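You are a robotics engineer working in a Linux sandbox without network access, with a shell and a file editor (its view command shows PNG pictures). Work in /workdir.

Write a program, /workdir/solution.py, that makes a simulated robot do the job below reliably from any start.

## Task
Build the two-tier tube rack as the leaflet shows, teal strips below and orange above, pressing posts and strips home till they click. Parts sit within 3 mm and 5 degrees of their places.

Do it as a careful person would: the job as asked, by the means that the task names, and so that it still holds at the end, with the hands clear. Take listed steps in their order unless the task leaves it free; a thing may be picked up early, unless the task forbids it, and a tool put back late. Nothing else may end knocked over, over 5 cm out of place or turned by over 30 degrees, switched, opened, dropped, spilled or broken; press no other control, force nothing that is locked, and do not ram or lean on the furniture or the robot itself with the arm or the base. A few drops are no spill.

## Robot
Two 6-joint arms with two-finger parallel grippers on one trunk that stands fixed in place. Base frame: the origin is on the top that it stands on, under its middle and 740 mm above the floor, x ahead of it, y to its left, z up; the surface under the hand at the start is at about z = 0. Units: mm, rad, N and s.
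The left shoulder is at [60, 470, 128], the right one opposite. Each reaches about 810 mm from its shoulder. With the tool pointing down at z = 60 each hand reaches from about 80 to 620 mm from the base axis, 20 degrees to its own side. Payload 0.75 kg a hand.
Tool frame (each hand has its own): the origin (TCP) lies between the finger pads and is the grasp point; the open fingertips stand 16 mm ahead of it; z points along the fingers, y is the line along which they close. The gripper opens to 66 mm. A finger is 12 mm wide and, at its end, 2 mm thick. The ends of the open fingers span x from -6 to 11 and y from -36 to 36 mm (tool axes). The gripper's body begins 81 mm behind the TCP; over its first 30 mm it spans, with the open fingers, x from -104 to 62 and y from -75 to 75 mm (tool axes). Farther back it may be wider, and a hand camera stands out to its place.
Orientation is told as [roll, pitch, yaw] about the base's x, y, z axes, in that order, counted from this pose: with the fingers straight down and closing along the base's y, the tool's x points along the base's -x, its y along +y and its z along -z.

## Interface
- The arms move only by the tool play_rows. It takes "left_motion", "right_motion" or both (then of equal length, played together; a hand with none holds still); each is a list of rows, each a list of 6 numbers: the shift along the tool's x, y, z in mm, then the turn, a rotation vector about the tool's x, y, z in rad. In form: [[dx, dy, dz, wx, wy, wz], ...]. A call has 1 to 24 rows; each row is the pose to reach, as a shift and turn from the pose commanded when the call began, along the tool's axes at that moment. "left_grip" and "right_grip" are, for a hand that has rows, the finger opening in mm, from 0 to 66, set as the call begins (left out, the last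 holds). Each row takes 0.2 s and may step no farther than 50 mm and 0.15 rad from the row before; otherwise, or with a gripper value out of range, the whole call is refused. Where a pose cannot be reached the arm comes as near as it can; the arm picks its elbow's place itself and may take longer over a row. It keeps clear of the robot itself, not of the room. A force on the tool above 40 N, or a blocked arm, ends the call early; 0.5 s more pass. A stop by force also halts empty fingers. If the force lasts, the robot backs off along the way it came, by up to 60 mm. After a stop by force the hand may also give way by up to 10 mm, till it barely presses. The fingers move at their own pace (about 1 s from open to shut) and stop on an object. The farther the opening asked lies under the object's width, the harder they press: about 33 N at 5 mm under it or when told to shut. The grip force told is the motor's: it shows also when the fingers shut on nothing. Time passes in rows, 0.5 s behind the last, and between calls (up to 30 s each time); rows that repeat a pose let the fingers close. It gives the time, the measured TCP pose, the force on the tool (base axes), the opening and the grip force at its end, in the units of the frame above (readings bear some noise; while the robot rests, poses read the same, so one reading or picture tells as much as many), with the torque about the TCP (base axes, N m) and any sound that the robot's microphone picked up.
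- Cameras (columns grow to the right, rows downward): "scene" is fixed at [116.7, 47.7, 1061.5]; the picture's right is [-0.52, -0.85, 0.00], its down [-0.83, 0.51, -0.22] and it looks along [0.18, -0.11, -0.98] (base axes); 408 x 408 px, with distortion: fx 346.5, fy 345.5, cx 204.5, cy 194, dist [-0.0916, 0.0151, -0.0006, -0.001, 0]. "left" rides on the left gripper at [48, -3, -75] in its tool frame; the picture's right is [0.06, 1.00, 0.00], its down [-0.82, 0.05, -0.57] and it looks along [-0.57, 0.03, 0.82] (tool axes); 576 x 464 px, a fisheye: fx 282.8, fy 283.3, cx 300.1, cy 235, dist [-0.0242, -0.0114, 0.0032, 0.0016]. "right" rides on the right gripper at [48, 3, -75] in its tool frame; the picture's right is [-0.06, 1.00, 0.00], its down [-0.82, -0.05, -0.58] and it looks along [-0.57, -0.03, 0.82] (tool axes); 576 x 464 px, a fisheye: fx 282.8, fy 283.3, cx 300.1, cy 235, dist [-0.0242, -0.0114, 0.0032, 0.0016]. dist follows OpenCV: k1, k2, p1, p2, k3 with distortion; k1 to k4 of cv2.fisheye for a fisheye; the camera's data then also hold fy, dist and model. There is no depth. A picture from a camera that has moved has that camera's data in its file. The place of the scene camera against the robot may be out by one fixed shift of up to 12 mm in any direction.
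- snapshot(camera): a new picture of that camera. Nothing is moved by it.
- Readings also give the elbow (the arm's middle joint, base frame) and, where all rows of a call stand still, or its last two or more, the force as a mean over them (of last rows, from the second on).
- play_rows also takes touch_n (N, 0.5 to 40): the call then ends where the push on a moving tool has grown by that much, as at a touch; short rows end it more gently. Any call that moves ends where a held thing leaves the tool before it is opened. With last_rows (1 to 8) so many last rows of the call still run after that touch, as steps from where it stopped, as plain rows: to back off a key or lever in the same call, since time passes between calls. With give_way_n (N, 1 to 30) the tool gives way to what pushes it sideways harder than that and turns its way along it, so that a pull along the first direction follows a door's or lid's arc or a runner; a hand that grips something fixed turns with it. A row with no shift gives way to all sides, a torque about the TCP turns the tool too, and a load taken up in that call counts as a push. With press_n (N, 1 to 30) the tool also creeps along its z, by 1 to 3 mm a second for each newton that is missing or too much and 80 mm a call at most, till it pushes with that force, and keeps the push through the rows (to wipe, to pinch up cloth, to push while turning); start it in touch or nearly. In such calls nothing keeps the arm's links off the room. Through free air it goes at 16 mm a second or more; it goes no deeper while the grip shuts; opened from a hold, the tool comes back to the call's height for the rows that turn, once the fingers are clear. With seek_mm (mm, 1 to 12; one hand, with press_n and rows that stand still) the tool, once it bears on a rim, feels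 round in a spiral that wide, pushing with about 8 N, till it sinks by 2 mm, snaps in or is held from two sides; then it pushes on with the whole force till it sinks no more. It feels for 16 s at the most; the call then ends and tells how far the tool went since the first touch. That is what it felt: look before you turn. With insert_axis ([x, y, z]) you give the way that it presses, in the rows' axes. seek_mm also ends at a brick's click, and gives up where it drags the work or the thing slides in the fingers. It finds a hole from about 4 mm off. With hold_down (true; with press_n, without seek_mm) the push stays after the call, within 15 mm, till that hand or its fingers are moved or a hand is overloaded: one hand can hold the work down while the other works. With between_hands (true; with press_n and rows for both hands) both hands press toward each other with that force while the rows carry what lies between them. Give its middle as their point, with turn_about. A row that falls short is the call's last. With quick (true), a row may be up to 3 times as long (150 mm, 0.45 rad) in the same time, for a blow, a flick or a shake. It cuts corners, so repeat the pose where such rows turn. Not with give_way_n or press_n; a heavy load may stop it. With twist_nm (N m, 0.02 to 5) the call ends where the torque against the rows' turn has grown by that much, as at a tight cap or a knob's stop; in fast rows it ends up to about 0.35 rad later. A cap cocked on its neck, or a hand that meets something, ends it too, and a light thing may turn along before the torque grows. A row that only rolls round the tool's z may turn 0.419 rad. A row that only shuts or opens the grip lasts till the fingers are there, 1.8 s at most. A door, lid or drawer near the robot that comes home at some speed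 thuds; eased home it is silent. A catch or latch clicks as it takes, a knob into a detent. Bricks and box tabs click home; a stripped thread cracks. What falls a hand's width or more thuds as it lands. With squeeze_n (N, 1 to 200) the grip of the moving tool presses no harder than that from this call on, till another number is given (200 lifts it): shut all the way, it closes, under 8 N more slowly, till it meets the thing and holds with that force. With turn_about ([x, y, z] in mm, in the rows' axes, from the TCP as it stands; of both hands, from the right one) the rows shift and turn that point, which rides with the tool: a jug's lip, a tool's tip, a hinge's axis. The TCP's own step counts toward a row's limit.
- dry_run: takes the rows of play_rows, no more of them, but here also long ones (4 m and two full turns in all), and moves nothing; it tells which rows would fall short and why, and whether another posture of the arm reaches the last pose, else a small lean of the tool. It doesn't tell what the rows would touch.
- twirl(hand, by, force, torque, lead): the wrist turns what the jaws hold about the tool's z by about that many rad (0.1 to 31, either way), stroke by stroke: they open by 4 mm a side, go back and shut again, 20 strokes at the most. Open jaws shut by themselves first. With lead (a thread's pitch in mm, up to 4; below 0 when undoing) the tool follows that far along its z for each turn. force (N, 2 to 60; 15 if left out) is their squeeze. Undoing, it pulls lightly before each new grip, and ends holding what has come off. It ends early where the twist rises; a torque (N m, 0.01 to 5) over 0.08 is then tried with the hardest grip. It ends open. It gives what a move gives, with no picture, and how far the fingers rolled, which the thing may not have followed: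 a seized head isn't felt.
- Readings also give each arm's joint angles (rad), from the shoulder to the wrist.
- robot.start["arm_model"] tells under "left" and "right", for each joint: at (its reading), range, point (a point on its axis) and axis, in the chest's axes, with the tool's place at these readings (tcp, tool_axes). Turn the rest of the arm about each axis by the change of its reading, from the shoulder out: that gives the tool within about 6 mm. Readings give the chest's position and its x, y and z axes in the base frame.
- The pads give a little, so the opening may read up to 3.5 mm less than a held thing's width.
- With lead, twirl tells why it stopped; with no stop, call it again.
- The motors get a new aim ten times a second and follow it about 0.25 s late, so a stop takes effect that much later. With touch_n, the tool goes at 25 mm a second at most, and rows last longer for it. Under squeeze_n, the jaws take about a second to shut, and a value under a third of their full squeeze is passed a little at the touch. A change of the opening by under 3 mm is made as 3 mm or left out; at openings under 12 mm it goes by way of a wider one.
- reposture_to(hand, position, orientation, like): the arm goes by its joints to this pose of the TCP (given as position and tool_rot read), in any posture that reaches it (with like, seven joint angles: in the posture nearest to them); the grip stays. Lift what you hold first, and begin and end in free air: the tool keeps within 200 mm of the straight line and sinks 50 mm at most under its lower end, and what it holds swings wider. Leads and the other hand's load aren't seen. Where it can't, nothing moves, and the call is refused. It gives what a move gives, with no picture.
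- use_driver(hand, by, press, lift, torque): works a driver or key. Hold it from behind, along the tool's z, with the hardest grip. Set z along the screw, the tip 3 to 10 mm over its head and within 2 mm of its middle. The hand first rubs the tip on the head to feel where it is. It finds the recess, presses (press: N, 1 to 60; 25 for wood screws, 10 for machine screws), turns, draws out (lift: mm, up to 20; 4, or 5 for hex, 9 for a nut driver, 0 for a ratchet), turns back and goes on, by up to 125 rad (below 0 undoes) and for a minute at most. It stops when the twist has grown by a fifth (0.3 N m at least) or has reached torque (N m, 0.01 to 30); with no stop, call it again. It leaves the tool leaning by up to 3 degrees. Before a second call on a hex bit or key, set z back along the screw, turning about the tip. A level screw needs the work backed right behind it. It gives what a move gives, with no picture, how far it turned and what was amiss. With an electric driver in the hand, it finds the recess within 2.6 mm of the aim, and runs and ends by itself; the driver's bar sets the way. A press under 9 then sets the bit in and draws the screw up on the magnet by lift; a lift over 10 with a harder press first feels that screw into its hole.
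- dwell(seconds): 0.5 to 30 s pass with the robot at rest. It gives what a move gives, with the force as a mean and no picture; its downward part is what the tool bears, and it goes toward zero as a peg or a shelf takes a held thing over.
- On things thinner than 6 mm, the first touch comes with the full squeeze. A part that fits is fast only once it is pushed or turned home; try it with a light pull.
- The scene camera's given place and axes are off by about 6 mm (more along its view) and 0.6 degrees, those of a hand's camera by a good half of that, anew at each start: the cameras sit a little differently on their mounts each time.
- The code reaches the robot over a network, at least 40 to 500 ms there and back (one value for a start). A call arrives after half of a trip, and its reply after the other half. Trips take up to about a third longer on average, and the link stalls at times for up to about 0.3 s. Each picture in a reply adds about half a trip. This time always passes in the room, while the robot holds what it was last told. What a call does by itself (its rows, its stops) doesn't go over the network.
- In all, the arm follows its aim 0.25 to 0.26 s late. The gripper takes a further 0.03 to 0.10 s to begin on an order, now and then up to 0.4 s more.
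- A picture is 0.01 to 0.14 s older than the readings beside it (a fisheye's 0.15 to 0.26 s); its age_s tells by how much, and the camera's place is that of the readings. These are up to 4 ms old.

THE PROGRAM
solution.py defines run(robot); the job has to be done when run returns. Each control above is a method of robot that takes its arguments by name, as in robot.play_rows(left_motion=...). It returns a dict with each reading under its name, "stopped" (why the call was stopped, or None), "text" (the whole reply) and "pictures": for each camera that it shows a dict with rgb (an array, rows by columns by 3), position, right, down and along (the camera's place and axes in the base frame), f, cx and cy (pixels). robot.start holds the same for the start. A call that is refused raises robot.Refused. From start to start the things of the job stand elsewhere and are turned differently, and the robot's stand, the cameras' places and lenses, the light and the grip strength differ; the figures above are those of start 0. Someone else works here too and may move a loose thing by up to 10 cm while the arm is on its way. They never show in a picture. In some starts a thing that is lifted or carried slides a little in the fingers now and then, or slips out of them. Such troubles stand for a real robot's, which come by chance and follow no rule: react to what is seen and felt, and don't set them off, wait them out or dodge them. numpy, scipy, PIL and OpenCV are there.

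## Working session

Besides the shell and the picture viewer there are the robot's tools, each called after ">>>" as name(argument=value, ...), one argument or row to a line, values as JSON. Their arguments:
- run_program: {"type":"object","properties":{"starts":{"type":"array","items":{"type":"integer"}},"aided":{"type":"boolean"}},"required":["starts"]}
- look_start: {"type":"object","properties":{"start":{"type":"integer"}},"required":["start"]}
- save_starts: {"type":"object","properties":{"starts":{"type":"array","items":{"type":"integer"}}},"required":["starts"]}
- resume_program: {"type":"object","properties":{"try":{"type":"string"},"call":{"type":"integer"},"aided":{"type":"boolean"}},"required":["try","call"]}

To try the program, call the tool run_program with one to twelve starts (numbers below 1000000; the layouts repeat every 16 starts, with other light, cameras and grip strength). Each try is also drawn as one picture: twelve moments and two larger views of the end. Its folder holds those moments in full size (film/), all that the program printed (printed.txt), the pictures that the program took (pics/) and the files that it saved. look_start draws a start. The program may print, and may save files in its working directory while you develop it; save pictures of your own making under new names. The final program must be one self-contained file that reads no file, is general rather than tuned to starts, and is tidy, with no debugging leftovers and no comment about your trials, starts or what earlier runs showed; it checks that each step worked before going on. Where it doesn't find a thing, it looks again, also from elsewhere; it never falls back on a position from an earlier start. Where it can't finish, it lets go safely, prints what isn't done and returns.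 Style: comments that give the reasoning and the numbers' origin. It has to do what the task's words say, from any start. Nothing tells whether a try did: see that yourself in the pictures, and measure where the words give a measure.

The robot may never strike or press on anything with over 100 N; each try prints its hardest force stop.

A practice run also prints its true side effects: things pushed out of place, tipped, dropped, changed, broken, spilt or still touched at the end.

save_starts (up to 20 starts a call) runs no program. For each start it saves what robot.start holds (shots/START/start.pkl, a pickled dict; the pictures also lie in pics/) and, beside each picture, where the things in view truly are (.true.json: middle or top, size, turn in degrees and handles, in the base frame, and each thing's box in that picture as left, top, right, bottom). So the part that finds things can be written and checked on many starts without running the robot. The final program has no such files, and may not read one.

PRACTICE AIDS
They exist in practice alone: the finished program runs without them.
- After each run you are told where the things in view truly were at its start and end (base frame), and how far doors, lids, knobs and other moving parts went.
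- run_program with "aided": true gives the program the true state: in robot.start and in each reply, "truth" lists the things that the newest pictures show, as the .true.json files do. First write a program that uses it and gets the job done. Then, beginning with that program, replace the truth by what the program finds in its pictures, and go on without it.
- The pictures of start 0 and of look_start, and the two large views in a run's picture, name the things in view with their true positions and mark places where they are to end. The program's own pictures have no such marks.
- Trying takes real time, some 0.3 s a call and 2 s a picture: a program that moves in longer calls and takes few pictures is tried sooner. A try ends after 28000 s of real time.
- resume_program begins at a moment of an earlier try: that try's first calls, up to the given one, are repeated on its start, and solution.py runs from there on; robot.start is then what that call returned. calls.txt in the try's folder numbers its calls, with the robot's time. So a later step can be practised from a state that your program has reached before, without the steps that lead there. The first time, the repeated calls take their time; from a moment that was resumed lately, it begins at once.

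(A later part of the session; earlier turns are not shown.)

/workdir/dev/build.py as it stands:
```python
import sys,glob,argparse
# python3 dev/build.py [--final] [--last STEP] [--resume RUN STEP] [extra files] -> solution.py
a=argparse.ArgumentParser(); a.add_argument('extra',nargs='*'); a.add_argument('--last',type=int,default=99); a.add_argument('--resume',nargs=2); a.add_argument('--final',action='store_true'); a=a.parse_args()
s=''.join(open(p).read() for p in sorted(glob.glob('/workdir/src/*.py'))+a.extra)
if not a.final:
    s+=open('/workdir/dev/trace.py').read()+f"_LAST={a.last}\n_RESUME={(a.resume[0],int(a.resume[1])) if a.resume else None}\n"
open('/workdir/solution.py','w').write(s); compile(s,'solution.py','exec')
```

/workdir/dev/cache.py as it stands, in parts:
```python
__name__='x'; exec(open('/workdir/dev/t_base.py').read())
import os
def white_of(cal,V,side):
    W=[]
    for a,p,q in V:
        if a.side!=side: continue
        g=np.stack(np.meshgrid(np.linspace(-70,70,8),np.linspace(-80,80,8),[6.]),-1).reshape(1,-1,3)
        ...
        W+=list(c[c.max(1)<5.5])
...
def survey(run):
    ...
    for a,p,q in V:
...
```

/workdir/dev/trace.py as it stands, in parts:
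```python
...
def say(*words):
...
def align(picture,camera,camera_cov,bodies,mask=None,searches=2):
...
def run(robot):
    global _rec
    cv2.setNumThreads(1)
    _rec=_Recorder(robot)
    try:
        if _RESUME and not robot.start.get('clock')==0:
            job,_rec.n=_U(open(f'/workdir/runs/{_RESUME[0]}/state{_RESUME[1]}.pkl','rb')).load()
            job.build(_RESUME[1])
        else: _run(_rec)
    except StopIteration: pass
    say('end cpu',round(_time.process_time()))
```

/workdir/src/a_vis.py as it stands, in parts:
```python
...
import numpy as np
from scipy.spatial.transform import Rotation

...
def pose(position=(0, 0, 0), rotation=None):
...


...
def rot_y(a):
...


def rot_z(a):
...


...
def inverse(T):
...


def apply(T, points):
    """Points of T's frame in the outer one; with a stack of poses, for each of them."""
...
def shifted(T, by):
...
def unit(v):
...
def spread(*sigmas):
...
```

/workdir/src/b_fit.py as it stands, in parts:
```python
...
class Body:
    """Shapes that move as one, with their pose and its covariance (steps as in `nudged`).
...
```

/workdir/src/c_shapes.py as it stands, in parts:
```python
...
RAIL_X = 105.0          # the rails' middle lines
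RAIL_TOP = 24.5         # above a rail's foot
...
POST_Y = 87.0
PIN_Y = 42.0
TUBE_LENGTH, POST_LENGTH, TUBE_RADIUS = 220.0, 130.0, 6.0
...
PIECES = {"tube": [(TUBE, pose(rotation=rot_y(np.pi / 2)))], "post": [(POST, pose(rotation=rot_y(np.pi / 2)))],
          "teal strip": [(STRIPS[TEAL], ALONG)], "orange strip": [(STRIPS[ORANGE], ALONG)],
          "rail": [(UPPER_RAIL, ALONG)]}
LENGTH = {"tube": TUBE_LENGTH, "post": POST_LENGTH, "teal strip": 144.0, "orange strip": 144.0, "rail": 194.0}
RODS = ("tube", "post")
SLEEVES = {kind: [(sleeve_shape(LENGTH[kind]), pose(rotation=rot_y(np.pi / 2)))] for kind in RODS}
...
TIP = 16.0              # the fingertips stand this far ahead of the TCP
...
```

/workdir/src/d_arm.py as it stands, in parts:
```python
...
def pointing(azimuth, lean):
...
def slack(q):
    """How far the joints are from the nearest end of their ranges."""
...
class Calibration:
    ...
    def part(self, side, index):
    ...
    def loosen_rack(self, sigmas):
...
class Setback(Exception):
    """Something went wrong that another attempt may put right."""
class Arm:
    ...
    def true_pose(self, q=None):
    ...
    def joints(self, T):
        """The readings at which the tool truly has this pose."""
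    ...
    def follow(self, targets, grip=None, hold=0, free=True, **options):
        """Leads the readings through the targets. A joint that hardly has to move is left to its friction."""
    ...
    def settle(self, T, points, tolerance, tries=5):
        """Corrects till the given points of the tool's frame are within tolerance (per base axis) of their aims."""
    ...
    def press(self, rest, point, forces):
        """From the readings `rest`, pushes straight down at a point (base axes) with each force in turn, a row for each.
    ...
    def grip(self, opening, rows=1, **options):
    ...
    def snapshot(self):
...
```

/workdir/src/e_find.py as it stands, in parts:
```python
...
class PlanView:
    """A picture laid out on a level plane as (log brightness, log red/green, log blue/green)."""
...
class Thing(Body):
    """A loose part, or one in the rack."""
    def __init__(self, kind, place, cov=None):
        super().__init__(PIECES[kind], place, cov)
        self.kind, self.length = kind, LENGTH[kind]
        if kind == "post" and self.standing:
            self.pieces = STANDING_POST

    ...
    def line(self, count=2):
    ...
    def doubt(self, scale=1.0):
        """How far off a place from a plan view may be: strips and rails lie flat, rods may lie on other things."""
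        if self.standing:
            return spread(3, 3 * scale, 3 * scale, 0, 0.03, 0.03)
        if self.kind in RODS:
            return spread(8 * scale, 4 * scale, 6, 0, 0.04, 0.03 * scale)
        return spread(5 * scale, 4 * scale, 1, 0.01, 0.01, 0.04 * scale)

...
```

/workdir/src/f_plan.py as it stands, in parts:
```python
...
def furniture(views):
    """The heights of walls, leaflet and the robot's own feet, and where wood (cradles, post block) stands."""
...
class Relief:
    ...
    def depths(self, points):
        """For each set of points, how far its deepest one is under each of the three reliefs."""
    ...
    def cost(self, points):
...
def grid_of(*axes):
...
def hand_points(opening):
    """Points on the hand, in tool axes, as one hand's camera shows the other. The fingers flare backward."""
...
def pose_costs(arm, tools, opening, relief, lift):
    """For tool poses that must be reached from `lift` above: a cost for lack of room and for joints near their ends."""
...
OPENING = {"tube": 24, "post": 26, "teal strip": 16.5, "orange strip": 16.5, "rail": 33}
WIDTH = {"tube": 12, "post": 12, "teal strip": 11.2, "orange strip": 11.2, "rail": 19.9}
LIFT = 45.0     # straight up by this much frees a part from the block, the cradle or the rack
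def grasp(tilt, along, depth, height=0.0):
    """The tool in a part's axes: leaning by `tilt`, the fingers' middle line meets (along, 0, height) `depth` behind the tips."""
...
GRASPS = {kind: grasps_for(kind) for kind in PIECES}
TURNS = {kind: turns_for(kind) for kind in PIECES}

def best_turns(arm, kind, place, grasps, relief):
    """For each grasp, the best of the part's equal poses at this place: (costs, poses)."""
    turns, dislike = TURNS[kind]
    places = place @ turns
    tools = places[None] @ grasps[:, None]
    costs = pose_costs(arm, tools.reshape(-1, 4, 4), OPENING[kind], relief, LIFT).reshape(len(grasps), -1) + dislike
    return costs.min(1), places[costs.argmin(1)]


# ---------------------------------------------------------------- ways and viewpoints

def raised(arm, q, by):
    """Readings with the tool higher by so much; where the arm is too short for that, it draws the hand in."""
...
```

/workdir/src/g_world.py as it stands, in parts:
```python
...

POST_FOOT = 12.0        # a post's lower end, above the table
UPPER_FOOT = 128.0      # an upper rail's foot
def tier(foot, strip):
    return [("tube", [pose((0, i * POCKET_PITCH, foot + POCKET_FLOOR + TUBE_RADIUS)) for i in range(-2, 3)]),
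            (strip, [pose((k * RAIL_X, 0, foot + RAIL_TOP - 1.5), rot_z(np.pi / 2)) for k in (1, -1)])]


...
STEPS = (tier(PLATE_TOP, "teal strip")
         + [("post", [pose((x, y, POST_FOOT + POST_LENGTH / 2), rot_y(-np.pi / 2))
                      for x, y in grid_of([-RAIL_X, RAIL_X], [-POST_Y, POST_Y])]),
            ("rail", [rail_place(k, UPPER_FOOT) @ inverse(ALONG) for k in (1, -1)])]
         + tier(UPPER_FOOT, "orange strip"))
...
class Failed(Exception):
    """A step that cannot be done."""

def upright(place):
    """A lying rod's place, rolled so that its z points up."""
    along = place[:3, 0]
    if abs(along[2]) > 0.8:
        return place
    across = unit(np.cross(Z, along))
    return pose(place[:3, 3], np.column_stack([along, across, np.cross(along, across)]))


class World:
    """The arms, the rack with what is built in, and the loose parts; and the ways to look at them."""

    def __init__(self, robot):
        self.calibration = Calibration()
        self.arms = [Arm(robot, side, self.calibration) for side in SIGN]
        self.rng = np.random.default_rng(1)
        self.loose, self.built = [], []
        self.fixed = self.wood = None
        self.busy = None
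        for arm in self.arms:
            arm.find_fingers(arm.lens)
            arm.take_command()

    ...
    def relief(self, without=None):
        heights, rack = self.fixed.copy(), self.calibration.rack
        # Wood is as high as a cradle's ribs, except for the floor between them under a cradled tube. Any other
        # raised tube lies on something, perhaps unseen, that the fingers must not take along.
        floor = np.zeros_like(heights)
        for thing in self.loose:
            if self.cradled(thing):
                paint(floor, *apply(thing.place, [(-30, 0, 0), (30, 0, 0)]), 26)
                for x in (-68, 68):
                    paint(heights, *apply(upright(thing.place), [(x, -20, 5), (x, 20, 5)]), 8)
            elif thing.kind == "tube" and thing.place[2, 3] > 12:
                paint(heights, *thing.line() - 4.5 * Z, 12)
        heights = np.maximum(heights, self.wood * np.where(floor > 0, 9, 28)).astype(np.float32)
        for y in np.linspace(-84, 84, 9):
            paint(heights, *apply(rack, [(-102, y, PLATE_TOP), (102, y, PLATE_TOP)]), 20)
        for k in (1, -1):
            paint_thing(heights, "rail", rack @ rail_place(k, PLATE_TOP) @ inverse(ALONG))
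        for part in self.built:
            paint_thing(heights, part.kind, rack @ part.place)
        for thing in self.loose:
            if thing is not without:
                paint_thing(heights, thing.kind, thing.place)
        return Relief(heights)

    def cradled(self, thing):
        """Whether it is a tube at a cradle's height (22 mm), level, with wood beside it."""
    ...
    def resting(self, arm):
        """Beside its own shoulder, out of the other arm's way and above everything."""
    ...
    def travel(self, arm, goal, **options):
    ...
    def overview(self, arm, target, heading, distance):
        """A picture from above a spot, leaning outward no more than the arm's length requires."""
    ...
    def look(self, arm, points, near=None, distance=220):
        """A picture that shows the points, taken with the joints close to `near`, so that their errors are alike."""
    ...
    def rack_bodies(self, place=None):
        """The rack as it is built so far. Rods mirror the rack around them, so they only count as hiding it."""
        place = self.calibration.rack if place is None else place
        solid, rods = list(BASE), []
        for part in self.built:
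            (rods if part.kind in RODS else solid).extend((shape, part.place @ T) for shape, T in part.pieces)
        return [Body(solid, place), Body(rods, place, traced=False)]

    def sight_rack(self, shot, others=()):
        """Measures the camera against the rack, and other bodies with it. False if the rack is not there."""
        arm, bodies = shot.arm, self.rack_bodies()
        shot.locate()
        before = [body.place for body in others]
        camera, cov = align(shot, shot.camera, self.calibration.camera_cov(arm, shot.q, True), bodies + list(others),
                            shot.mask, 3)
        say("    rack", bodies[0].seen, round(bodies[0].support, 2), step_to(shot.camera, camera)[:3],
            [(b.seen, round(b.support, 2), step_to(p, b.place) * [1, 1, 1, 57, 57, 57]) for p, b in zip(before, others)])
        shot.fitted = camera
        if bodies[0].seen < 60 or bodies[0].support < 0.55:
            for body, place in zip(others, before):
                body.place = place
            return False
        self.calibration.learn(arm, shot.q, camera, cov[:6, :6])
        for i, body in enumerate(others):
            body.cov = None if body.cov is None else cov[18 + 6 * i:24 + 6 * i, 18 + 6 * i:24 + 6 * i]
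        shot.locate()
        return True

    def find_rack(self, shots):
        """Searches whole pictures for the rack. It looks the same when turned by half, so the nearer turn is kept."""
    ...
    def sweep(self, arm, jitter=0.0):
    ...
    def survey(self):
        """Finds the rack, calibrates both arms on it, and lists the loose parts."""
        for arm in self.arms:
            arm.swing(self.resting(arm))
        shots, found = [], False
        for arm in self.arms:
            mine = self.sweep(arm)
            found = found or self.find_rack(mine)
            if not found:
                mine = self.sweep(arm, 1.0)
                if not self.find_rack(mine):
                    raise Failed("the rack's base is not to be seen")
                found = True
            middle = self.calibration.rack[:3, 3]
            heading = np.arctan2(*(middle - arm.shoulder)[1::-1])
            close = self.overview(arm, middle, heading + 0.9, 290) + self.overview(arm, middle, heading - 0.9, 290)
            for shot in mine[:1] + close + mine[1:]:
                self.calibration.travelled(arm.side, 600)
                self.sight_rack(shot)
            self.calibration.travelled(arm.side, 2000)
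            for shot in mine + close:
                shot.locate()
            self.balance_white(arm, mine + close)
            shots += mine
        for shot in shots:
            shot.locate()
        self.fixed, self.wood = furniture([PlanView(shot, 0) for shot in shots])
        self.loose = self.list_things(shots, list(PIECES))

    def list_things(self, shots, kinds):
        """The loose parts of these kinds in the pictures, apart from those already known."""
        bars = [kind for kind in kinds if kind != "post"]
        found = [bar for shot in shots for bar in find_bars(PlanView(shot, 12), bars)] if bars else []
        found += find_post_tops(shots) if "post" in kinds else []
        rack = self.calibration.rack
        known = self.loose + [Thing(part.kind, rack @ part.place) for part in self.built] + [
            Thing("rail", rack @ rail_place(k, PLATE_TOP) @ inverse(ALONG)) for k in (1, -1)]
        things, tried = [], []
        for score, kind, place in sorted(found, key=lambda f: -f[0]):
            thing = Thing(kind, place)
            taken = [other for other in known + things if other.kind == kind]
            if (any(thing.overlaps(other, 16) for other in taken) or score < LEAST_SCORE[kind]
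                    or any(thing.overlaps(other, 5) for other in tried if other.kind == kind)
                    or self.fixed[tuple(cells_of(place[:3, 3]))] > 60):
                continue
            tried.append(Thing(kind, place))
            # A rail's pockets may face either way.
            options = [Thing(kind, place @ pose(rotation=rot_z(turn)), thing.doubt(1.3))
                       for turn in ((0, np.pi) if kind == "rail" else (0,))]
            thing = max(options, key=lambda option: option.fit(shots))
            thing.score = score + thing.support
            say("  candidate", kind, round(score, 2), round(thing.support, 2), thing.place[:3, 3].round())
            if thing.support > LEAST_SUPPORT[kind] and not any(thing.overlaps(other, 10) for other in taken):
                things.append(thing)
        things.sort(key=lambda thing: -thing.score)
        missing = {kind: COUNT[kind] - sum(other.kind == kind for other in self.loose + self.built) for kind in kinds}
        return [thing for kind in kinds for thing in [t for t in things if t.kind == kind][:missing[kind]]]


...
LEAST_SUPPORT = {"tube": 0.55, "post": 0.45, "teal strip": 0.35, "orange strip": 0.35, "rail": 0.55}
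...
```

```bash
cd /workdir; python3 - <<'E'
p='/workdir/src/f_plan.py'; s=open(p).read()
old=s[s.index("def best_turns("):s.index("# ---------------------------------------------------------------- ways and viewpoints")]
new='''def upright(kind, place):
    """A part's place; a lying rod's is rolled so that its z points up."""
    along = place[:3, 0]
    if kind not in RODS or abs(along[2]) > 0.8:
        return place
    across = unit(np.cross(Z, along))
    return pose(place[:3, 3], np.column_stack([along, across, np.cross(along, across)]))


def holds(arms, kind, place, relief):
    """For each arm, and each grasp of a part at this place, the best of the part's equal poses: (costs, poses)."""
    (turns, dislike), grasps = TURNS[kind], GRASPS[kind][0]
    places = upright(kind, place) @ turns
    tools = (places[None] @ grasps[:, None]).reshape(-1, 4, 4)
    costs = {arm: pose_costs(arm, tools, OPENING[kind], relief, LIFT).reshape(len(grasps), -1) + dislike for arm in arms}
    return {arm: (cost.min(1), places[cost.argmin(1)]) for arm, cost in costs.items()}


class Plan:
    """The best way to move a part, given the holds at both ends: the arm, the grasp, and the part's two poses."""

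    def __init__(self, thing, starts, ends, seat=None):
        grasps, dislike = GRASPS[thing.kind]
        costs = {arm: starts[arm][0] + ends[arm][0] + dislike + thing.misses for arm in starts}
        self.arm = min(costs, key=lambda arm: costs[arm].min())
        i = costs[self.arm].argmin()
        self.thing, self.ends, self.seat, self.cost = thing, ends, seat, costs[self.arm][i]
        self.grasp, self.source, self.target = grasps[i], starts[self.arm][1][i], ends[self.arm][1][i]


'''
s=s.replace(old,new); open(p,'w').write(s)

p='/workdir/src/e_find.py'; s=open(p).read()
s=s.replace('''        self.kind, self.length = kind, LENGTH[kind]
''','''        self.kind, self.length = kind, LENGTH[kind]
        self.misses = 0.0       # for each grasp, a cost for the times that it has failed
''')
s=s.replace("return spread(3, 3 * scale, 3 * scale, 0, 0.03, 0.03)","return spread(0.5, 3 * scale, 3 * scale, 0, 0.01, 0.01)")
s=s.replace('''        if self.standing:
            return spread(0.5''','''        if self.standing:       # in the block; its ring tells little about its height
            return spread(0.5''')
open(p,'w').write(s)

p='/workdir/src/g_world.py'; s=open(p).read()
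s=s.replace("POST_FOOT = 12.0 ","POST_FOOT = 6.0  ")
s=s.replace("foot + RAIL_TOP - 1.5)","foot + RAIL_TOP)")
old=s[s.index("def upright("):s.index("class World:")]
s=s.replace(old,'')
s=s.replace("upright(thing.place)","upright(thing.kind, thing.place)")
s=s.replace('''            (rods if part.kind in RODS else solid).extend((shape, part.place @ T) for shape, T in part.pieces)''',
'''            pieces = [(shape, part.place @ T) for shape, T in SLEEVES.get(part.kind, part.pieces)]
            (rods if part.kind in RODS else solid).extend(pieces)''')
s=s.replace('''        say("    rack", bodies[0].seen, round(bodies[0].support, 2), step_to''','''        say("    rack", bodies[0].seen, round(bodies[0].support, 2), round(bodies[0].firmness, 2), step_to''')
s=s.replace("[(b.seen, round(b.support, 2), step_to","[(b.seen, round(b.support, 2), round(b.firmness, 2), step_to")
s=s.replace("if bodies[0].seen < 60 or bodies[0].support < 0.55:","if bodies[0].seen < 50 or bodies[0].support < 0.45 or bodies[0].firmness < 0.3:")
s=s.replace('''        self.busy = None
''','''        self.busy = None
        self.lost = None        # where a part was last before it went missing
''')
s=s.replace('''    def list_things(self''','''    def look_around(self, spot, distance=380):
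        """Two pictures from above a spot, so turned that what the fingers hide in one shows in the other."""
        arm = min(self.arms, key=lambda arm: np.linalg.norm(arm.shoulder - spot) + 1000 * bool(arm.load))
        heading = np.arctan2(*(spot - arm.shoulder)[1::-1]) + self.rng.uniform(-0.3, 0.3)
        return [shot for turn in (0.9, -0.9) for shot in self.overview(arm, spot, heading + turn, distance)]

    def relocate_rack(self):
        """The rack is not where it was: looks for it near there, then all over."""
        spot = self.calibration.rack[:3, 3]
        if not (self.find_rack(self.look_around(spot)) or any(self.find_rack(self.sweep(arm, 1.0)) for arm in self.arms)):
            raise Failed("the rack is not to be seen")

    def stock(self, kind):
        return [thing for thing in self.loose if thing.kind == kind]

    def search(self, kind, needed):
        """Looks around where a part went missing; while too few are known, all over the table from new viewpoints."""
        if self.lost is not None:
            self.loose += self.list_things(self.look_around(self.lost), [kind])
            self.lost = None
        for arm in 2 * sorted(self.arms, key=lambda arm: arm is not self.busy):
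            if len(self.stock(kind)) < needed:
                self.loose += self.list_things(self.sweep(arm, 1.0), [kind])
        if not self.stock(kind):
            raise Failed(f"no {kind} is to be found")

    def list_things(self''')
s=s.replace('''            middle = self.calibration.rack[:3, 3]
            heading = np.arctan2(*(middle - arm.shoulder)[1::-1])
            close = self.overview(arm, middle, heading + 0.9, 290) + self.overview(arm, middle, heading - 0.9, 290)
''','''            close = self.look_around(self.calibration.rack[:3, 3], 290, arm)
''')
s=s.replace('''    def look_around(self, spot, distance=380):''','''    def look_around(self, spot, distance=380, arm=None):''')
s=s.replace("arm = min(self.arms, key=lambda arm: np.linalg.norm(arm.shoulder - spot) + 1000 * bool(arm.load))","arm = arm or min(self.arms, key=lambda arm: np.linalg.norm(arm.shoulder - spot))")
open(p,'w').write(s)
E
cat > src/h_job.py <<'E'


# ---------------------------------------------------------------- the job

# How far above its seat a part first meets its pins, socket or posts; the points of it that must find them; and
# the pitch at which to search for them, about as much as their tapers catch.
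ENTRY = {"post": 20.0, "rail": POST_FOOT + POST_LENGTH - UPPER_FOOT, "teal strip": 9.0, "orange strip": 9.0}
KEY = {"post": POST_LENGTH / 2, "rail": POST_Y, "teal strip": PIN_Y, "orange strip": PIN_Y}
SEARCH_PITCH = {"post": 2.0, "rail": 1.4, "teal strip": 1.0, "orange strip": 1.0}
SPIRAL = np.array([np.sqrt(max(i - 1, 0)) * 0.65 * pointing(2.4 * i, np.pi / 2) for i in range(12)])
FINGERTIPS = [(3.3, 0, TIP)]


class RackMoved(Setback):
    pass


class Job(World):

    # ------------------------------------------------------------ choosing

    def choose(self, kind, seats):
        """The next move. All seats are shared out among the parts first, so that none is left with a bad match."""
        rack, relief, things = self.calibration.rack, self.relief(), self.stock(kind)
        ends = [holds(self.arms, kind, rack @ seat, relief) for seat in seats]
        starts = [holds(self.arms, kind, thing.place, self.relief(thing)) for thing in things]
        plans = [[Plan(thing, start, end, seat) for end, seat in zip(ends, seats)] for thing, start in zip(things, starts)]
        costs = np.array([[min(plan.cost, 40) - 5 * self.in_the_way(plan.thing) for plan in row] for row in plans])
        pairs = list(zip(*linear_sum_assignment(costs)))
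        if kind == "post":      # the far ones first: the hand leans over the near sockets to reach them
            i, j = max(pairs, key=lambda p: np.linalg.norm((rack @ seats[p[1]])[:3, 3] - plans[p[0]][p[1]].arm.shoulder))
        else:
            i, j = min(pairs, key=lambda p: costs[p])
        plan = plans[i][j]
        say(kind, costs.min(1), plan.arm.side, plan.thing.place[:3, 3], "cost", round(plan.cost, 1), "seat", plan.seat[:3, 3], "grasp", *plan.grasp[:3, 2:].T)
        if plan.cost > 9:
            plan = min([plan] + self.relays(plan.thing, starts[i], ends[j]), key=lambda plan: plan.cost)
            say("  relay", plan.seat is None, round(plan.cost, 1), plan.arm.side, plan.target[:3, 3])
        if not np.isfinite(plan.cost):
            raise Failed(f"a {kind} is out of reach")
        return plan

    def in_the_way(self, thing):
        """Whether it lies on something else, or on the rack."""
        on_rack = (np.abs(apply(inverse(self.calibration.rack), thing.line(5))[:, :2]) < [122, 104]).all(1).any()
        return on_rack or (thing.kind == "tube" and thing.place[2, 3] > 9 and not self.cradled(thing))

    def relays(self, thing, starts, ends):
        """Moves to a free spot of the table, from where another grasp or the other arm can take it to its seat."""
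        relief, plans = self.relief(thing), []
        footprint = grid_of(np.linspace(-0.5, 0.5, 17) * thing.length, [-12, 12], [0])
        for x, y, turn in grid_of(np.arange(130, 560, 35), np.arange(-280, 281, 40), np.radians([0, 45, 90, 135])):
            place = pose((x, y, TUBE_RADIUS * (thing.kind in RODS)), rot_z(turn))
            if thing.kind != "post" and relief.depths(apply(place, footprint) * [1, 1, 0])[2] == 0:
                between = holds(self.arms, thing.kind, place, relief)
                plans.append(Plan(thing, starts, between))
                plans[-1].cost += Plan(Thing(thing.kind, place), between, ends).cost + 3
        return plans

    # ------------------------------------------------------------ taking

    def refit(self, thing, shot, cov):
        """Fits a loose part against the camera as the readings place it, so that the arm's errors cancel."""
        trial = Thing(thing.kind, upright(thing.kind, thing.place), cov)
        others = [Body(other.pieces, other.place, traced=False) for other in self.loose if other is not thing]
        align(shot, shot.camera, np.zeros((6, 6)), [trial] + others, shot.mask, 3)
        say("    refit", trial.seen, round(trial.support, 2), round(trial.firmness, 2), trial.place[:3, 3] - thing.place[:3, 3], trial.place[:3, 3],
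            np.degrees(trial.place[2, :2]))
        if trial.seen < 12 or trial.support < LEAST_SUPPORT[thing.kind]:
            self.loose.remove(thing)
            self.lost = thing.place[:3, 3]
            raise Setback(f"a {thing.kind} is no longer where it was")
        thing.place = trial.place

    def take(self, plan):
        """Measures the part from afar and from close by, grips it and lifts it. Gives the plan as it was carried out."""
        arm, thing, kind = plan.arm, plan.thing, plan.thing.kind
        near = arm.joints(plan.source @ plan.grasp)
        if thing.standing:
            self.refit(thing, self.look(arm, thing.place[:3, 3] + np.outer([45, 65], Z), near, 140), spread(1.2, 5, 5, 0, 0.005, 0.005))
        else:
            self.refit(thing, self.look(arm, thing.line(5), near, 200), spread(5, 5, 4, 0.02, 0.03, 0.03))
        relief = self.relief(thing)
        plan = Plan(thing, holds([arm], kind, thing.place, relief), plan.ends, plan.seat)
        thing.misses = thing.misses + 3 * (GRASPS[kind][0][:, :3, 2] @ plan.grasp[:3, 2] > 0.99)
        if not np.isfinite(plan.cost):
            raise Setback("out of this arm's reach")
        turn = inverse(upright(kind, thing.place)) @ plan.source
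        above = shifted(plan.source @ plan.grasp, 28 * Z)
        # Wide open, the fingers hide the least; but they may not have the room.
        roomy = relief.depths(apply(above, hand_points(66)))[1] == 0
        self.travel(arm, arm.joints(above), hold=2, grip=66 if roomy else OPENING[kind] + 12)
        self.refit(thing, arm.snapshot(), spread(1.5, 1.5, 1.0, 0.008, 0.008, 0.008) * (0.4 if thing.standing else 1))

        plan.source = upright(kind, thing.place) @ turn
        tool, strip = plan.source @ plan.grasp, "strip" in kind
        over = shifted(tool, (10 if strip else 18) * Z)
        arm.line(over, grip=OPENING[kind], hold=3)
        arm.settle(over, FINGERTIPS, [1.1, 1.1, 4] if strip else [2, 2, 5], 4)
        arm.line(shifted(tool, -2.0 * strip * Z), pace=8, hold=1, free=not strip)
        arm.settle(shifted(tool, -0.8 * strip * Z), FINGERTIPS, [2.2, 2.2, 1.8 if strip else 1.0], 3)
        miss = apply(arm.true_pose(), FINGERTIPS[0]) - apply(tool, FINGERTIPS[0])
        say("    at grasp", miss, arm.force, arm.opening)
        if np.abs(miss).max() > 3.2:
            raise Setback("the fingers did not get down beside the part")
        arm.grip(0, 3)
        say("    closed", arm.opening, arm.reply[arm.side + "_grip_force"], apply(arm.true_pose(), FINGERTIPS[0]) - apply(tool, FINGERTIPS[0]))
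        if abs(arm.opening + 0.7 - WIDTH[kind]) > 2:      # the pads give about 0.7 mm
            arm.grip(OPENING[kind] + 8)
            raise Setback("the fingers did not close on the part")

        # Closing centres the part between the fingers and turns it into their plane.
        hold = inverse(arm.true_pose()) @ plan.source
        along, across = unit(hold[:3, 0] * [1, 0, 1]), Y * np.sign(hold[1, 1])
        hold = pose(hold[:3, 3] * [1, 0, 1], np.column_stack([along, across, np.cross(along, across)]))
        self.loose.remove(thing)
        arm.load = Thing(kind, hold, spread(1.5, 0.3, 1.2, 0.02, 0.015, 0.006))
        arm.load.misses = thing.misses
        return plan

    def lift(self, arm, by=LIFT):
        arm.follow([raised(arm, arm.q, h) for h in np.linspace(0, by, int(by / 15) + 2)[1:]])

    def release(self, arm):
        kind, arm.load = arm.load.kind, None
        arm.grip(OPENING[kind] + (6 if "strip" in kind else -2), 2)
        self.lift(arm)

    def set_down(self, arm, place):
        """Puts the held part at a place off the rack."""
        load = arm.load
        tool = place @ inverse(load.place)
        self.travel(arm, arm.joints(shifted(tool, 32 * Z)))
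        arm.settle(shifted(tool, 28 * Z), load.line(), [1.2, 1.2, 4], 4)
        arm.line(shifted(tool, -1.5 * Z), pace=8, free=False)
        self.loose.append(Thing(load.kind, arm.true_pose() @ load.place))
        self.release(arm)

    # ------------------------------------------------------------ placing

    def sight_load(self, arm, shot):
        """A picture of the held part over the rack corrects both."""
        body = Body(arm.load.pieces, inverse(arm.mount) @ arm.load.place, arm.load.cov, carried=True)
        seen = self.sight_rack(shot, [body])
        if body.support > 0.5:
            arm.load.place = arm.mount @ body.place
        return seen

    def tool_for(self, arm, place):
        """The tool's pose with the held part at a place in the rack's axes."""
        return self.calibration.rack @ place @ inverse(arm.load.place)

    def off_seat(self, arm, target, points):
        """How far these points of the held part are from their places, in the rack's axes."""
        return apply(inverse(self.calibration.rack) @ arm.true_pose() @ arm.load.place, points) - apply(target, points)

    def hover(self, arm, target, height):
        """A wide look at the rack, for it may have been moved, and then a close one from over the seat."""
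        kind, above = arm.load.kind, shifted(target, height * Z)
        top = 30 if kind == "post" else target[2, 3]
        marks = grid_of([-RAIL_X, RAIL_X], np.linspace(-POST_Y, POST_Y, 5), [top])
        for doubt in (2, 8, None):
            if doubt is None:
                raise RackMoved("the rack is no longer where it was")
            self.calibration.loosen_rack((doubt, doubt, doubt / 130))
            near = arm.joints(self.tool_for(arm, above))
            if self.sight_load(arm, self.look(arm, apply(self.calibration.rack, marks), near, 200)):
                break
        if kind not in RODS:    # these would hide the very rail that they are to meet: step aside, towards the arm
            above = shifted(above, 28 * X * np.sign(apply(inverse(self.calibration.rack), arm.shoulder)[0] - target[0, 3]))
        self.travel(arm, arm.joints(self.tool_for(arm, above)), hold=1)
        self.sight_load(arm, arm.snapshot())

    def push_on(self, arm, target):
        """Tries the part on its pins, socket or posts in a spiral of light touches, and presses it home once it sinks."""
        kind = arm.load.kind
        keys = np.outer([1] if kind == "post" else [1, -1], KEY[kind] * X)
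        entry = ENTRY[kind]
        self.hover(arm, target, entry + 16)
        arm.clicked = False
        for offset in SPIRAL * SEARCH_PITCH[kind]:
            over = self.tool_for(arm, shifted(target, offset + (entry + 5) * Z))
            arm.line(over, pace=12, hold=1)
            arm.settle(over, apply(arm.load.place, keys), [0.9, 0.9, 3], 4)
            height, reach = self.off_seat(arm, target, keys)[:, 2].mean(), 9.0
            say("    over", offset, *self.off_seat(arm, target, keys))
            # Each step aims at most 7 mm past a touch, which makes about 5 N.
            while height > 3:
                arm.line(self.tool_for(arm, shifted(target, offset + max(height - reach, -2) * Z)), pace=4, free=False)
                before, height, reach = height, self.off_seat(arm, target, keys)[:, 2].mean(), 7.0
                say("      down", *self.off_seat(arm, target, keys), arm.force)
                if before - height < 2.5:
                    break
            if height < 0.55 * entry:
                return self.press_home(arm, target, keys)
            entry = np.clip(height, ENTRY[kind] - 3, ENTRY[kind] + 8)
            arm.line(shifted(arm.true_pose(), 4 * Z), free=False)
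        return False

    def press_home(self, arm, target, keys):
        rest, point, force = arm.q, apply(self.calibration.rack @ target, keys).mean(0), 4
        while not arm.clicked and force < 32 and np.linalg.norm(arm.force) < 33:
            arm.press(rest, point, [force + 2, force + 4, force + 4])
            force += 4
            say("      press", force, *self.off_seat(arm, target, keys), arm.force, arm.clicked, (arm.q - rest) * 1e3)
        arm.press(rest, point, np.linspace(force, 0, 4)[1:])
        say("      eased", *self.off_seat(arm, target, keys), arm.force, arm.clicked, arm.opening)
        return True

    def lay_tube(self, arm, target):
        """A tube has under 1 mm to spare at each end. So one end is dipped into its pocket and slid to the back wall."""
        self.hover(arm, target, 28)

        def dipped(k, angle, out, up):
            end = target[:3, 3] + k * TUBE_LENGTH / 2 * X
            return self.tool_for(arm, pose(end + k * out * X + up * Z, rot_y(k * angle)) @ pose(-end) @ target)

        first = max((1, -1), key=lambda k: slack(arm.joints(dipped(k, 0.08, 0, 18))))
        ends = np.outer([1, -1], TUBE_LENGTH / 2 * X)
        for k in (first, -first):
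            arm.line(dipped(k, 0.08, -5, 18), hold=1)
            arm.settle(dipped(k, 0.08, -5, 18), arm.load.line(), [2, 1.8, 4], 3)
            for place in (dipped(k, 0.08, -5, 2.5), dipped(k, 0.08, 3, 2.5), dipped(k, 0.0, 2.5, -3.5)):
                arm.line(place, pace=5, free=False)
                say("    tube", k, *self.off_seat(arm, target, ends), arm.force)
            # With an end on top of a wall, its middle would stay 6.5 mm too high.
            if self.off_seat(arm, target, ends)[:, 2].mean() < 3.5:
                return True
            self.lift(arm, 18)
        return False

    def check_tube(self, arm, seat):
        self.calibration.loosen_rack((2, 2, 0.015))
        tube = Thing("tube", self.calibration.rack @ seat, spread(2, 2, 5, 0, 0.04, 0.02))
        self.sight_rack(self.look(arm, tube.line(5)), [tube])
        say("    check", *(apply(inverse(self.calibration.rack), tube.line()) - Thing("tube", seat).line()))

    def deliver(self, plan):
        arm, kind = plan.arm, plan.thing.kind
        target = inverse(self.calibration.rack) @ plan.target
        for _ in range(3):
            if (self.lay_tube if kind == "tube" else self.push_on)(arm, target):
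                self.release(arm)
                if kind == "tube":
                    self.check_tube(arm, plan.seat)
                return
            self.lift(arm)
        raise Setback(f"a {kind} does not go in")

    # ------------------------------------------------------------ step by step

    def recover(self, trouble, plan):
        """Gets the hand free and empty again."""
        arm = self.busy
        if arm.load and arm.opening < 5:
            self.lost, arm.load = (arm.true_pose() @ arm.load.place)[:3, 3], None
        self.lift(arm)
        if arm.load:
            misses = arm.load.misses
            self.set_down(arm, plan.source)
            self.loose[-1].misses = misses
        if isinstance(trouble, RackMoved):
            self.relocate_rack()

    def fill(self, kind, seats):
        """One step of the leaflet."""
        seats, trouble, plan = list(seats), None, None
        for _ in range(2 * len(seats) + 8):
            try:
                if trouble:
                    self.recover(trouble, plan)
                    trouble = None
                self.search(kind, len(seats))
                plan = self.take(self.choose(kind, seats))
                self.lift(plan.arm)
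                if plan.seat is None:
                    self.set_down(plan.arm, plan.target)
                    continue
                self.deliver(plan)
                self.built.append(Thing(kind, plan.seat))
                seats = [seat for seat in seats if seat is not plan.seat]
                if not seats:
                    return
            except Setback as setback:
                say("SETBACK", setback)
                trouble = setback
        raise Failed(f"a {kind} could not be put in ({trouble})")

    def build(self, first=0):
        for number, (kind, seats) in list(enumerate(STEPS))[first:]:
            self.checkpoint(number)
            self.fill(kind, seats)
        self.checkpoint(len(STEPS))
        self.travel(self.busy, self.resting(self.busy))

    def checkpoint(self, number):
        pass


def run(robot):
    job = Job(robot)
    job.survey()
    job.build()
E
sed -i 's/^from scipy.spatial.transform import Rotation/from scipy.optimize import linear_sum_assignment\nfrom scipy.spatial.transform import Rotation/' src/a_vis.py
python3 - <<'E'
p='/workdir/dev/trace.py'; s=open(p).read()
s=s.replace("    except StopIteration: pass\n","    except StopIteration: pass\n    except Failed as e: say('FAILED',e)\n")
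open(p,'w').write(s)
E
python3 dev/build.py --last 4; cat dev/t_base.py | head -40
```

```text
exec(open('/workdir/dev/env.py').read())
def views(run):
    L=load_log(run)
    class R: start=dict(L[0][2],pictures={k:unpack(v) for k,v in L[0][2]['pictures'].items()})
    cal=Calibration(); arms={s:Arm(R,s,cal) for s in SIGN}
    for s,a in arms.items(): a.find_fingers(Picture(R.start['pictures'][s]))
    V=[]; truth={}
    for n,kw,r in L:
        for t in r.get('truth') or []: truth[(t['name'],tuple(t['centre']))]=t
        if n=='snapshot':
            a=arms[kw['camera']]; a.note(last); p=Shot(unpack(r['pictures'][a.side]),a); V.append((a,p,a.q))
        else: last=r
    return cal,arms,V,list(truth.values())
def calibrate(run,verbose=True):
    cal,arms,V,truth=views(run); tb=[t for t in truth if 'base' in t['name']][0]
    out=[]; lastq={}
    for i,(a,p,q) in enumerate(V):
        if a.side in lastq: cal.travelled(a.side,np.abs(q-lastq[a.side])@[400,500,400,150,200,150])
        lastq[a.side]=q
        cam=a.true_pose(q)@a.mount
        if i==0:
            t0=time.time(); F=find_plates(PlanView(p,15)); 
            if verbose: print('plates',len(F),[(f[:2,3].round(),round(np.degrees(np.arctan2(f[1,0],f[0,0])))) for f in F[:2]],round(time.time()-t0,2))
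            cal.set_rack(F[0],(25,25,0.1))
            b=Body(BASE,cal.rack); c2,C=align(p,cam,cal.camera_cov(a,q,True)*0.3,[b],p.mask,3)
        b=Body(BASE,cal.rack); c2,C=align(p,cam,cal.camera_cov(a,q,True),[b],p.mask,3)
        s=step_to(cam,c2); out.append(f'{b.seen}:{b.support:.2f}:{np.linalg.norm(s[:3]):.0f}')
        if b.seen>80 and b.support>0.55: cal.learn(a,q,c2,C[:6,:6])
    if verbose: print(run[-2:],' '.join(out)); print('   rack',cal.state[36:38],np.degrees(cal.state[38]).round(1),tb['centre'],tb['yaw'],np.degrees(cal.offsets('left')),np.degrees(cal.offsets('right')))
    return cal,arms,V,truth
if __name__=='__main__':
    for run in sorted(glob.glob('runs/009_*')): calibrate(run)
```

```bash
cd /workdir; cat > dev/p1.py <<'E'
__name__='x'; exec(open('/workdir/dev/cache.py').read())
import copy
def job_of(run):
    f=f'/tmp/job_{run[-2:]}.pkl'
    j=Job.__new__(Job); cal,shots,truth=survey(run)
    j.calibration=cal; j.arms=sorted({s.arm for s in shots},key=lambda a:a.side); j.rng=np.random.default_rng(1); j.loose,j.built=[],[]; j.busy=j.lost=None
    if os.path.exists(f): j.fixed,j.wood,L=pickle.load(open(f,'rb')); j.loose=[Thing(k,p) for k,p in L]
    else:
        j.fixed,j.wood=furniture([PlanView(s,0) for s in shots]); j.loose=j.list_things(shots,list(PIECES)); pickle.dump((j.fixed,j.wood,[(t.kind,t.place) for t in j.loose]),open(f,'wb'))
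    return j
def say(*a): pass
def simulate(j):
    out=[]
    for kind,seats in STEPS:
        seats=list(seats); o=[]
        while seats and j.stock(kind) and len(o)<8:
            try: p=j.choose(kind,seats)
            except Failed: o.append('FAIL'); break
            j.loose.remove(p.thing)
            lean=np.degrees(np.arccos(-(p.target@p.grasp)[2,2]))
            o.append(f"{p.arm.side[0]}{p.cost:.0f}"+(f'/{lean:.0f}' if kind=='post' else '')+('R' if p.seat is None else ''))
            if p.seat is None: j.loose.append(Thing(kind,p.target))
            else: j.built.append(Thing(kind,p.seat)); seats=[s for s in seats if s is not p.seat]
        out.append(kind[:2]+':'+' '.join(o)+(' MISSING' if seats else ''))
    return ' | '.join(out)
if len(sys.argv)>1:
  for n in sys.argv[1:]:
    j=job_of('runs/009_start'+n); t=time.process_time(); print(int(n)%16,simulate(j),round(time.process_time()-t),flush=True)
E
(python3 dev/p1.py 32 17 18 19 20 21 > /tmp/a.txt 2>&1 &  python3 dev/p1.py 22 25 26 29 30 31 > /tmp/b.txt 2>&1; wait); cat /tmp/a.txt /tmp/b.txt
```

```text
0 tu:r0 l0 r3 l3 l4 | te:r2 r4 | po:r3/54 r0/24 r0/12 r0/12 | ra:l0 r8 | tu:l1 r1 r3 r5 l29 | or:l0 r13R r4 7
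/workdir/dev/p1.py:20: RuntimeWarning: invalid value encountered in arccos
  lean=np.degrees(np.arccos(-(p.target@p.grasp)[2,2]))
1 tu:r5 l0 l1 r3 r3 | te:l0 r0 | po:r3/54 r1/34 r0/12 r0/12 | ra:l0 r0 | tu:l1 l2 l3 r4 r8 | or:r0 l2 3
2 tu:r0 r2 l5 l3 l3 | te:r0 l0 | po:r3/54 r1/34 r0/12 r0/12 | ra:l0 r0 | tu:l1 r2 l4 l4 r18 | or:l0 r0 4
3 tu:l0 l5 r1 l2 r3 | te:r0 l1 | po:r3/54 r1/24 r0/12 r0/12 | ra:r0 l0 | tu:r1 r0 l2 r4 l4 | or:r0 l0 3
4 tu:l0 r0 l3 r4 r3 | te:r0 l0 | po:r2/44 r0/24 r0/12 r0/12 | ra:r0 l0 | tu:l1 l1 r3 r4 l4 | or:l0 r0 3
5 tu:l2 r0 r2 r3 l3 | te:r0 l1 | po:r3/54 r1/34 r0/12 r0/12 | ra:r0 l0 | tu:r1 l2 l1 l4 r4 | or:r0 l0 3
6 tu:r2 r0 r3 r3 r3 | te:l1 r27 | po:l2/34 l0/24 r0/12 r0/12 | ra:r0 l2 | tu:r2 l3 r5 l5 l5 | or:l2 r3 3
9 tu:l0 r0 r3 l3 l3 | te:l2 r2 | po:r0/24 l0/12 r0/12 r0/12 | ra:l0 r2 | tu:l1 r1 r1 l3 r9 | or:r0 l4 5
10 tu:r2 r0 r1 r3 r3 | te:r0 l0 | po:r1/34 r0/24 r0/12 r0/12 | ra:l0 r1 | tu:l1 l1 l3 l3 l4 | or:r0 l1 3
13 tu:r0 l0 r4 l5 r3 | te:l0 r2 | po:r2/44 r0/12 r0/12 r0/12 | ra:l0 r8R r4 | tu:r1 l2 l3 r4 l4 | or:l1 r6 3
14 tu:l3 l0 l1 r3 l3 | te:r0 l0 | po:r3/54 r0/24 r0/12 r0/12 | ra:r0 l0 | tu:r2 r3 r4 r18 l23 | or:l0 r30 8
15 tu:r2 r0 r1 r3 r3 | te:r0 l2 | po:r0/24 r0/12 r0/12 r0/12 | ra:l0 r0 | tu:l2 r3 l4 l5 r8 | or:r0 l1 3
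```

```bash
cd /workdir; python3 dev/build.py --last 4
```

```text
(no output)
```

>>> run_program(
  starts=[1,10],
  aided=true,
)

```text
start 1: the program ran to its end; ended at 638 s after 448 calls; force stops 0; side effects: none; picture: runs/015_start1/film.png
truly, at the start (base frame, mm): white rack base middle [401.0, 17.0, 20.0], turned -92.0 degrees; long bright tube middle [247.0, 319.0, 22.0], turned -90.0 degrees; long bright tube middle [278.0, 319.0, 22.0], turned -90.0 degrees; long bright tube middle [149.0, 206.0, 6.0], turned 113.0 degrees; long bright tube middle [340.0, 319.0, 22.0], turned -90.0 degrees; long bright tube middle [371.0, 319.0, 22.0], turned -90.0 degrees; long bright tube middle [157.0, -16.0, 6.0], turned -40.0 degrees; long bright tube middle [185.0, -384.0, 6.0], turned -84.0 degrees; long bright tube middle [259.0, -239.0, 6.0], turned 94.0 degrees; long bright tube middle [380.0, -278.0, 22.0], turned -85.0 degrees; long bright tube middle [411.0, -275.0, 22.0], turned -85.0 degrees; black side rail middle [430.0, 286.0, 17.0], turned 3.0 degrees; black side rail middle [610.0, -269.0, 17.0], turned -89.0 degrees; short bright post middle [299.0, -493.0, 71.0], turned 115.0 degrees; short bright post middle [341.0, -474.0, 71.0], turned 115.0 degrees; short bright post middle [382.0, -454.0, 71.0], turned 115.0 degrees
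truly, at the end (base frame, mm): white rack base middle [400.0, 15.0, 20.0], turned -91.0 degrees; long bright tube middle [245.0, 319.0, 22.0], turned -90.0 degrees; long bright tube middle [276.0, 319.0, 22.0], turned -90.0 degrees; long bright tube middle [373.0, 15.0, 24.0], turned 89.0 degrees; long bright tube middle [345.0, 17.0, 24.0], turned -92.0 degrees; long bright tube middle [457.0, 13.0, 24.0], turned 89.0 degrees; long bright tube middle [428.0, 15.0, 24.0], turned 89.0 degrees; long bright tube middle [185.0, -384.0, 6.0], turned -84.0 degrees; long bright tube middle [259.0, -239.0, 6.0], turned 94.0 degrees; long bright tube middle [380.0, -278.0, 22.0], turned -85.0 degrees; long bright tube middle [400.0, 14.0, 24.0], turned -91.0 degrees; black side rail middle [411.0, 152.0, 19.0], turned -92.0 degrees; black side rail middle [397.0, -90.0, 135.0], turned 88.0 degrees; short bright post middle [490.0, 118.0, 71.0], turned -137.0 degrees; short bright post middle [156.0, 150.0, 6.0], turned 172.0 degrees; short bright post middle [311.0, -88.0, 71.0], turned 177.0 degrees

start 10: the program ran to its end; ended at 589 s after 396 calls; force stops 0; side effects: none; picture: runs/015_start10/film.png
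truly, at the start (base frame, mm): white rack base middle [277.0, 22.0, 20.0], turned -1.0 degrees; long bright tube middle [206.0, 300.0, 22.0], turned -93.0 degrees; long bright tube middle [237.0, 299.0, 22.0], turned -93.0 degrees; long bright tube middle [268.0, 297.0, 22.0], turned -93.0 degrees; long bright tube middle [469.0, 249.0, 6.0], turned 87.0 degrees; long bright tube middle [330.0, 294.0, 22.0], turned -93.0 degrees; long bright tube middle [293.0, -272.0, 22.0], turned -100.0 degrees; long bright tube middle [212.0, -207.0, 6.0], turned 33.0 degrees; long bright tube middle [354.0, -283.0, 22.0], turned -100.0 degrees; long bright tube middle [574.0, -392.0, 12.0], turned 86.0 degrees; long bright tube middle [474.0, -410.0, 6.0], turned 90.0 degrees; black side rail middle [382.0, 307.0, 17.0], turned -3.0 degrees; black side rail middle [477.0, -3.0, 17.0], turned 153.0 degrees; short bright post middle [197.0, -466.0, 71.0], turned 87.0 degrees; short bright post middle [243.0, -468.0, 71.0], turned 87.0 degrees; short bright post middle [289.0, -471.0, 71.0], turned 87.0 degrees
truly, at the end (base frame, mm): white rack base middle [274.0, 19.0, 20.0], turned -3.0 degrees; long bright tube middle [206.0, 300.0, 22.0], turned -93.0 degrees; long bright tube middle [237.0, 299.0, 22.0], turned -93.0 degrees; long bright tube middle [268.0, 297.0, 22.0], turned -93.0 degrees; long bright tube middle [275.0, 46.0, 24.0], turned -3.0 degrees; long bright tube middle [275.0, 74.0, 24.0], turned 177.0 degrees; long bright tube middle [293.0, -272.0, 22.0], turned -100.0 degrees; long bright tube middle [273.0, 19.0, 24.0], turned -3.0 degrees; long bright tube middle [354.0, -283.0, 22.0], turned -100.0 degrees; long bright tube middle [271.0, -37.0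, 24.0], turned 177.0 degrees; long bright tube middle [272.0, -9.0, 24.0], turned 177.0 degrees; black side rail middle [169.0, 23.0, 135.0], turned -2.0 degrees; black side rail middle [379.0, 14.0, 135.0], turned 178.0 degrees; short bright post middle [375.0, -73.0, 71.0], turned -80.0 degrees; short bright post middle [165.0, -64.0, 71.0], turned 69.0 degrees; short bright post middle [173.0, 110.0, 71.0], turned 23.0 degrees
```

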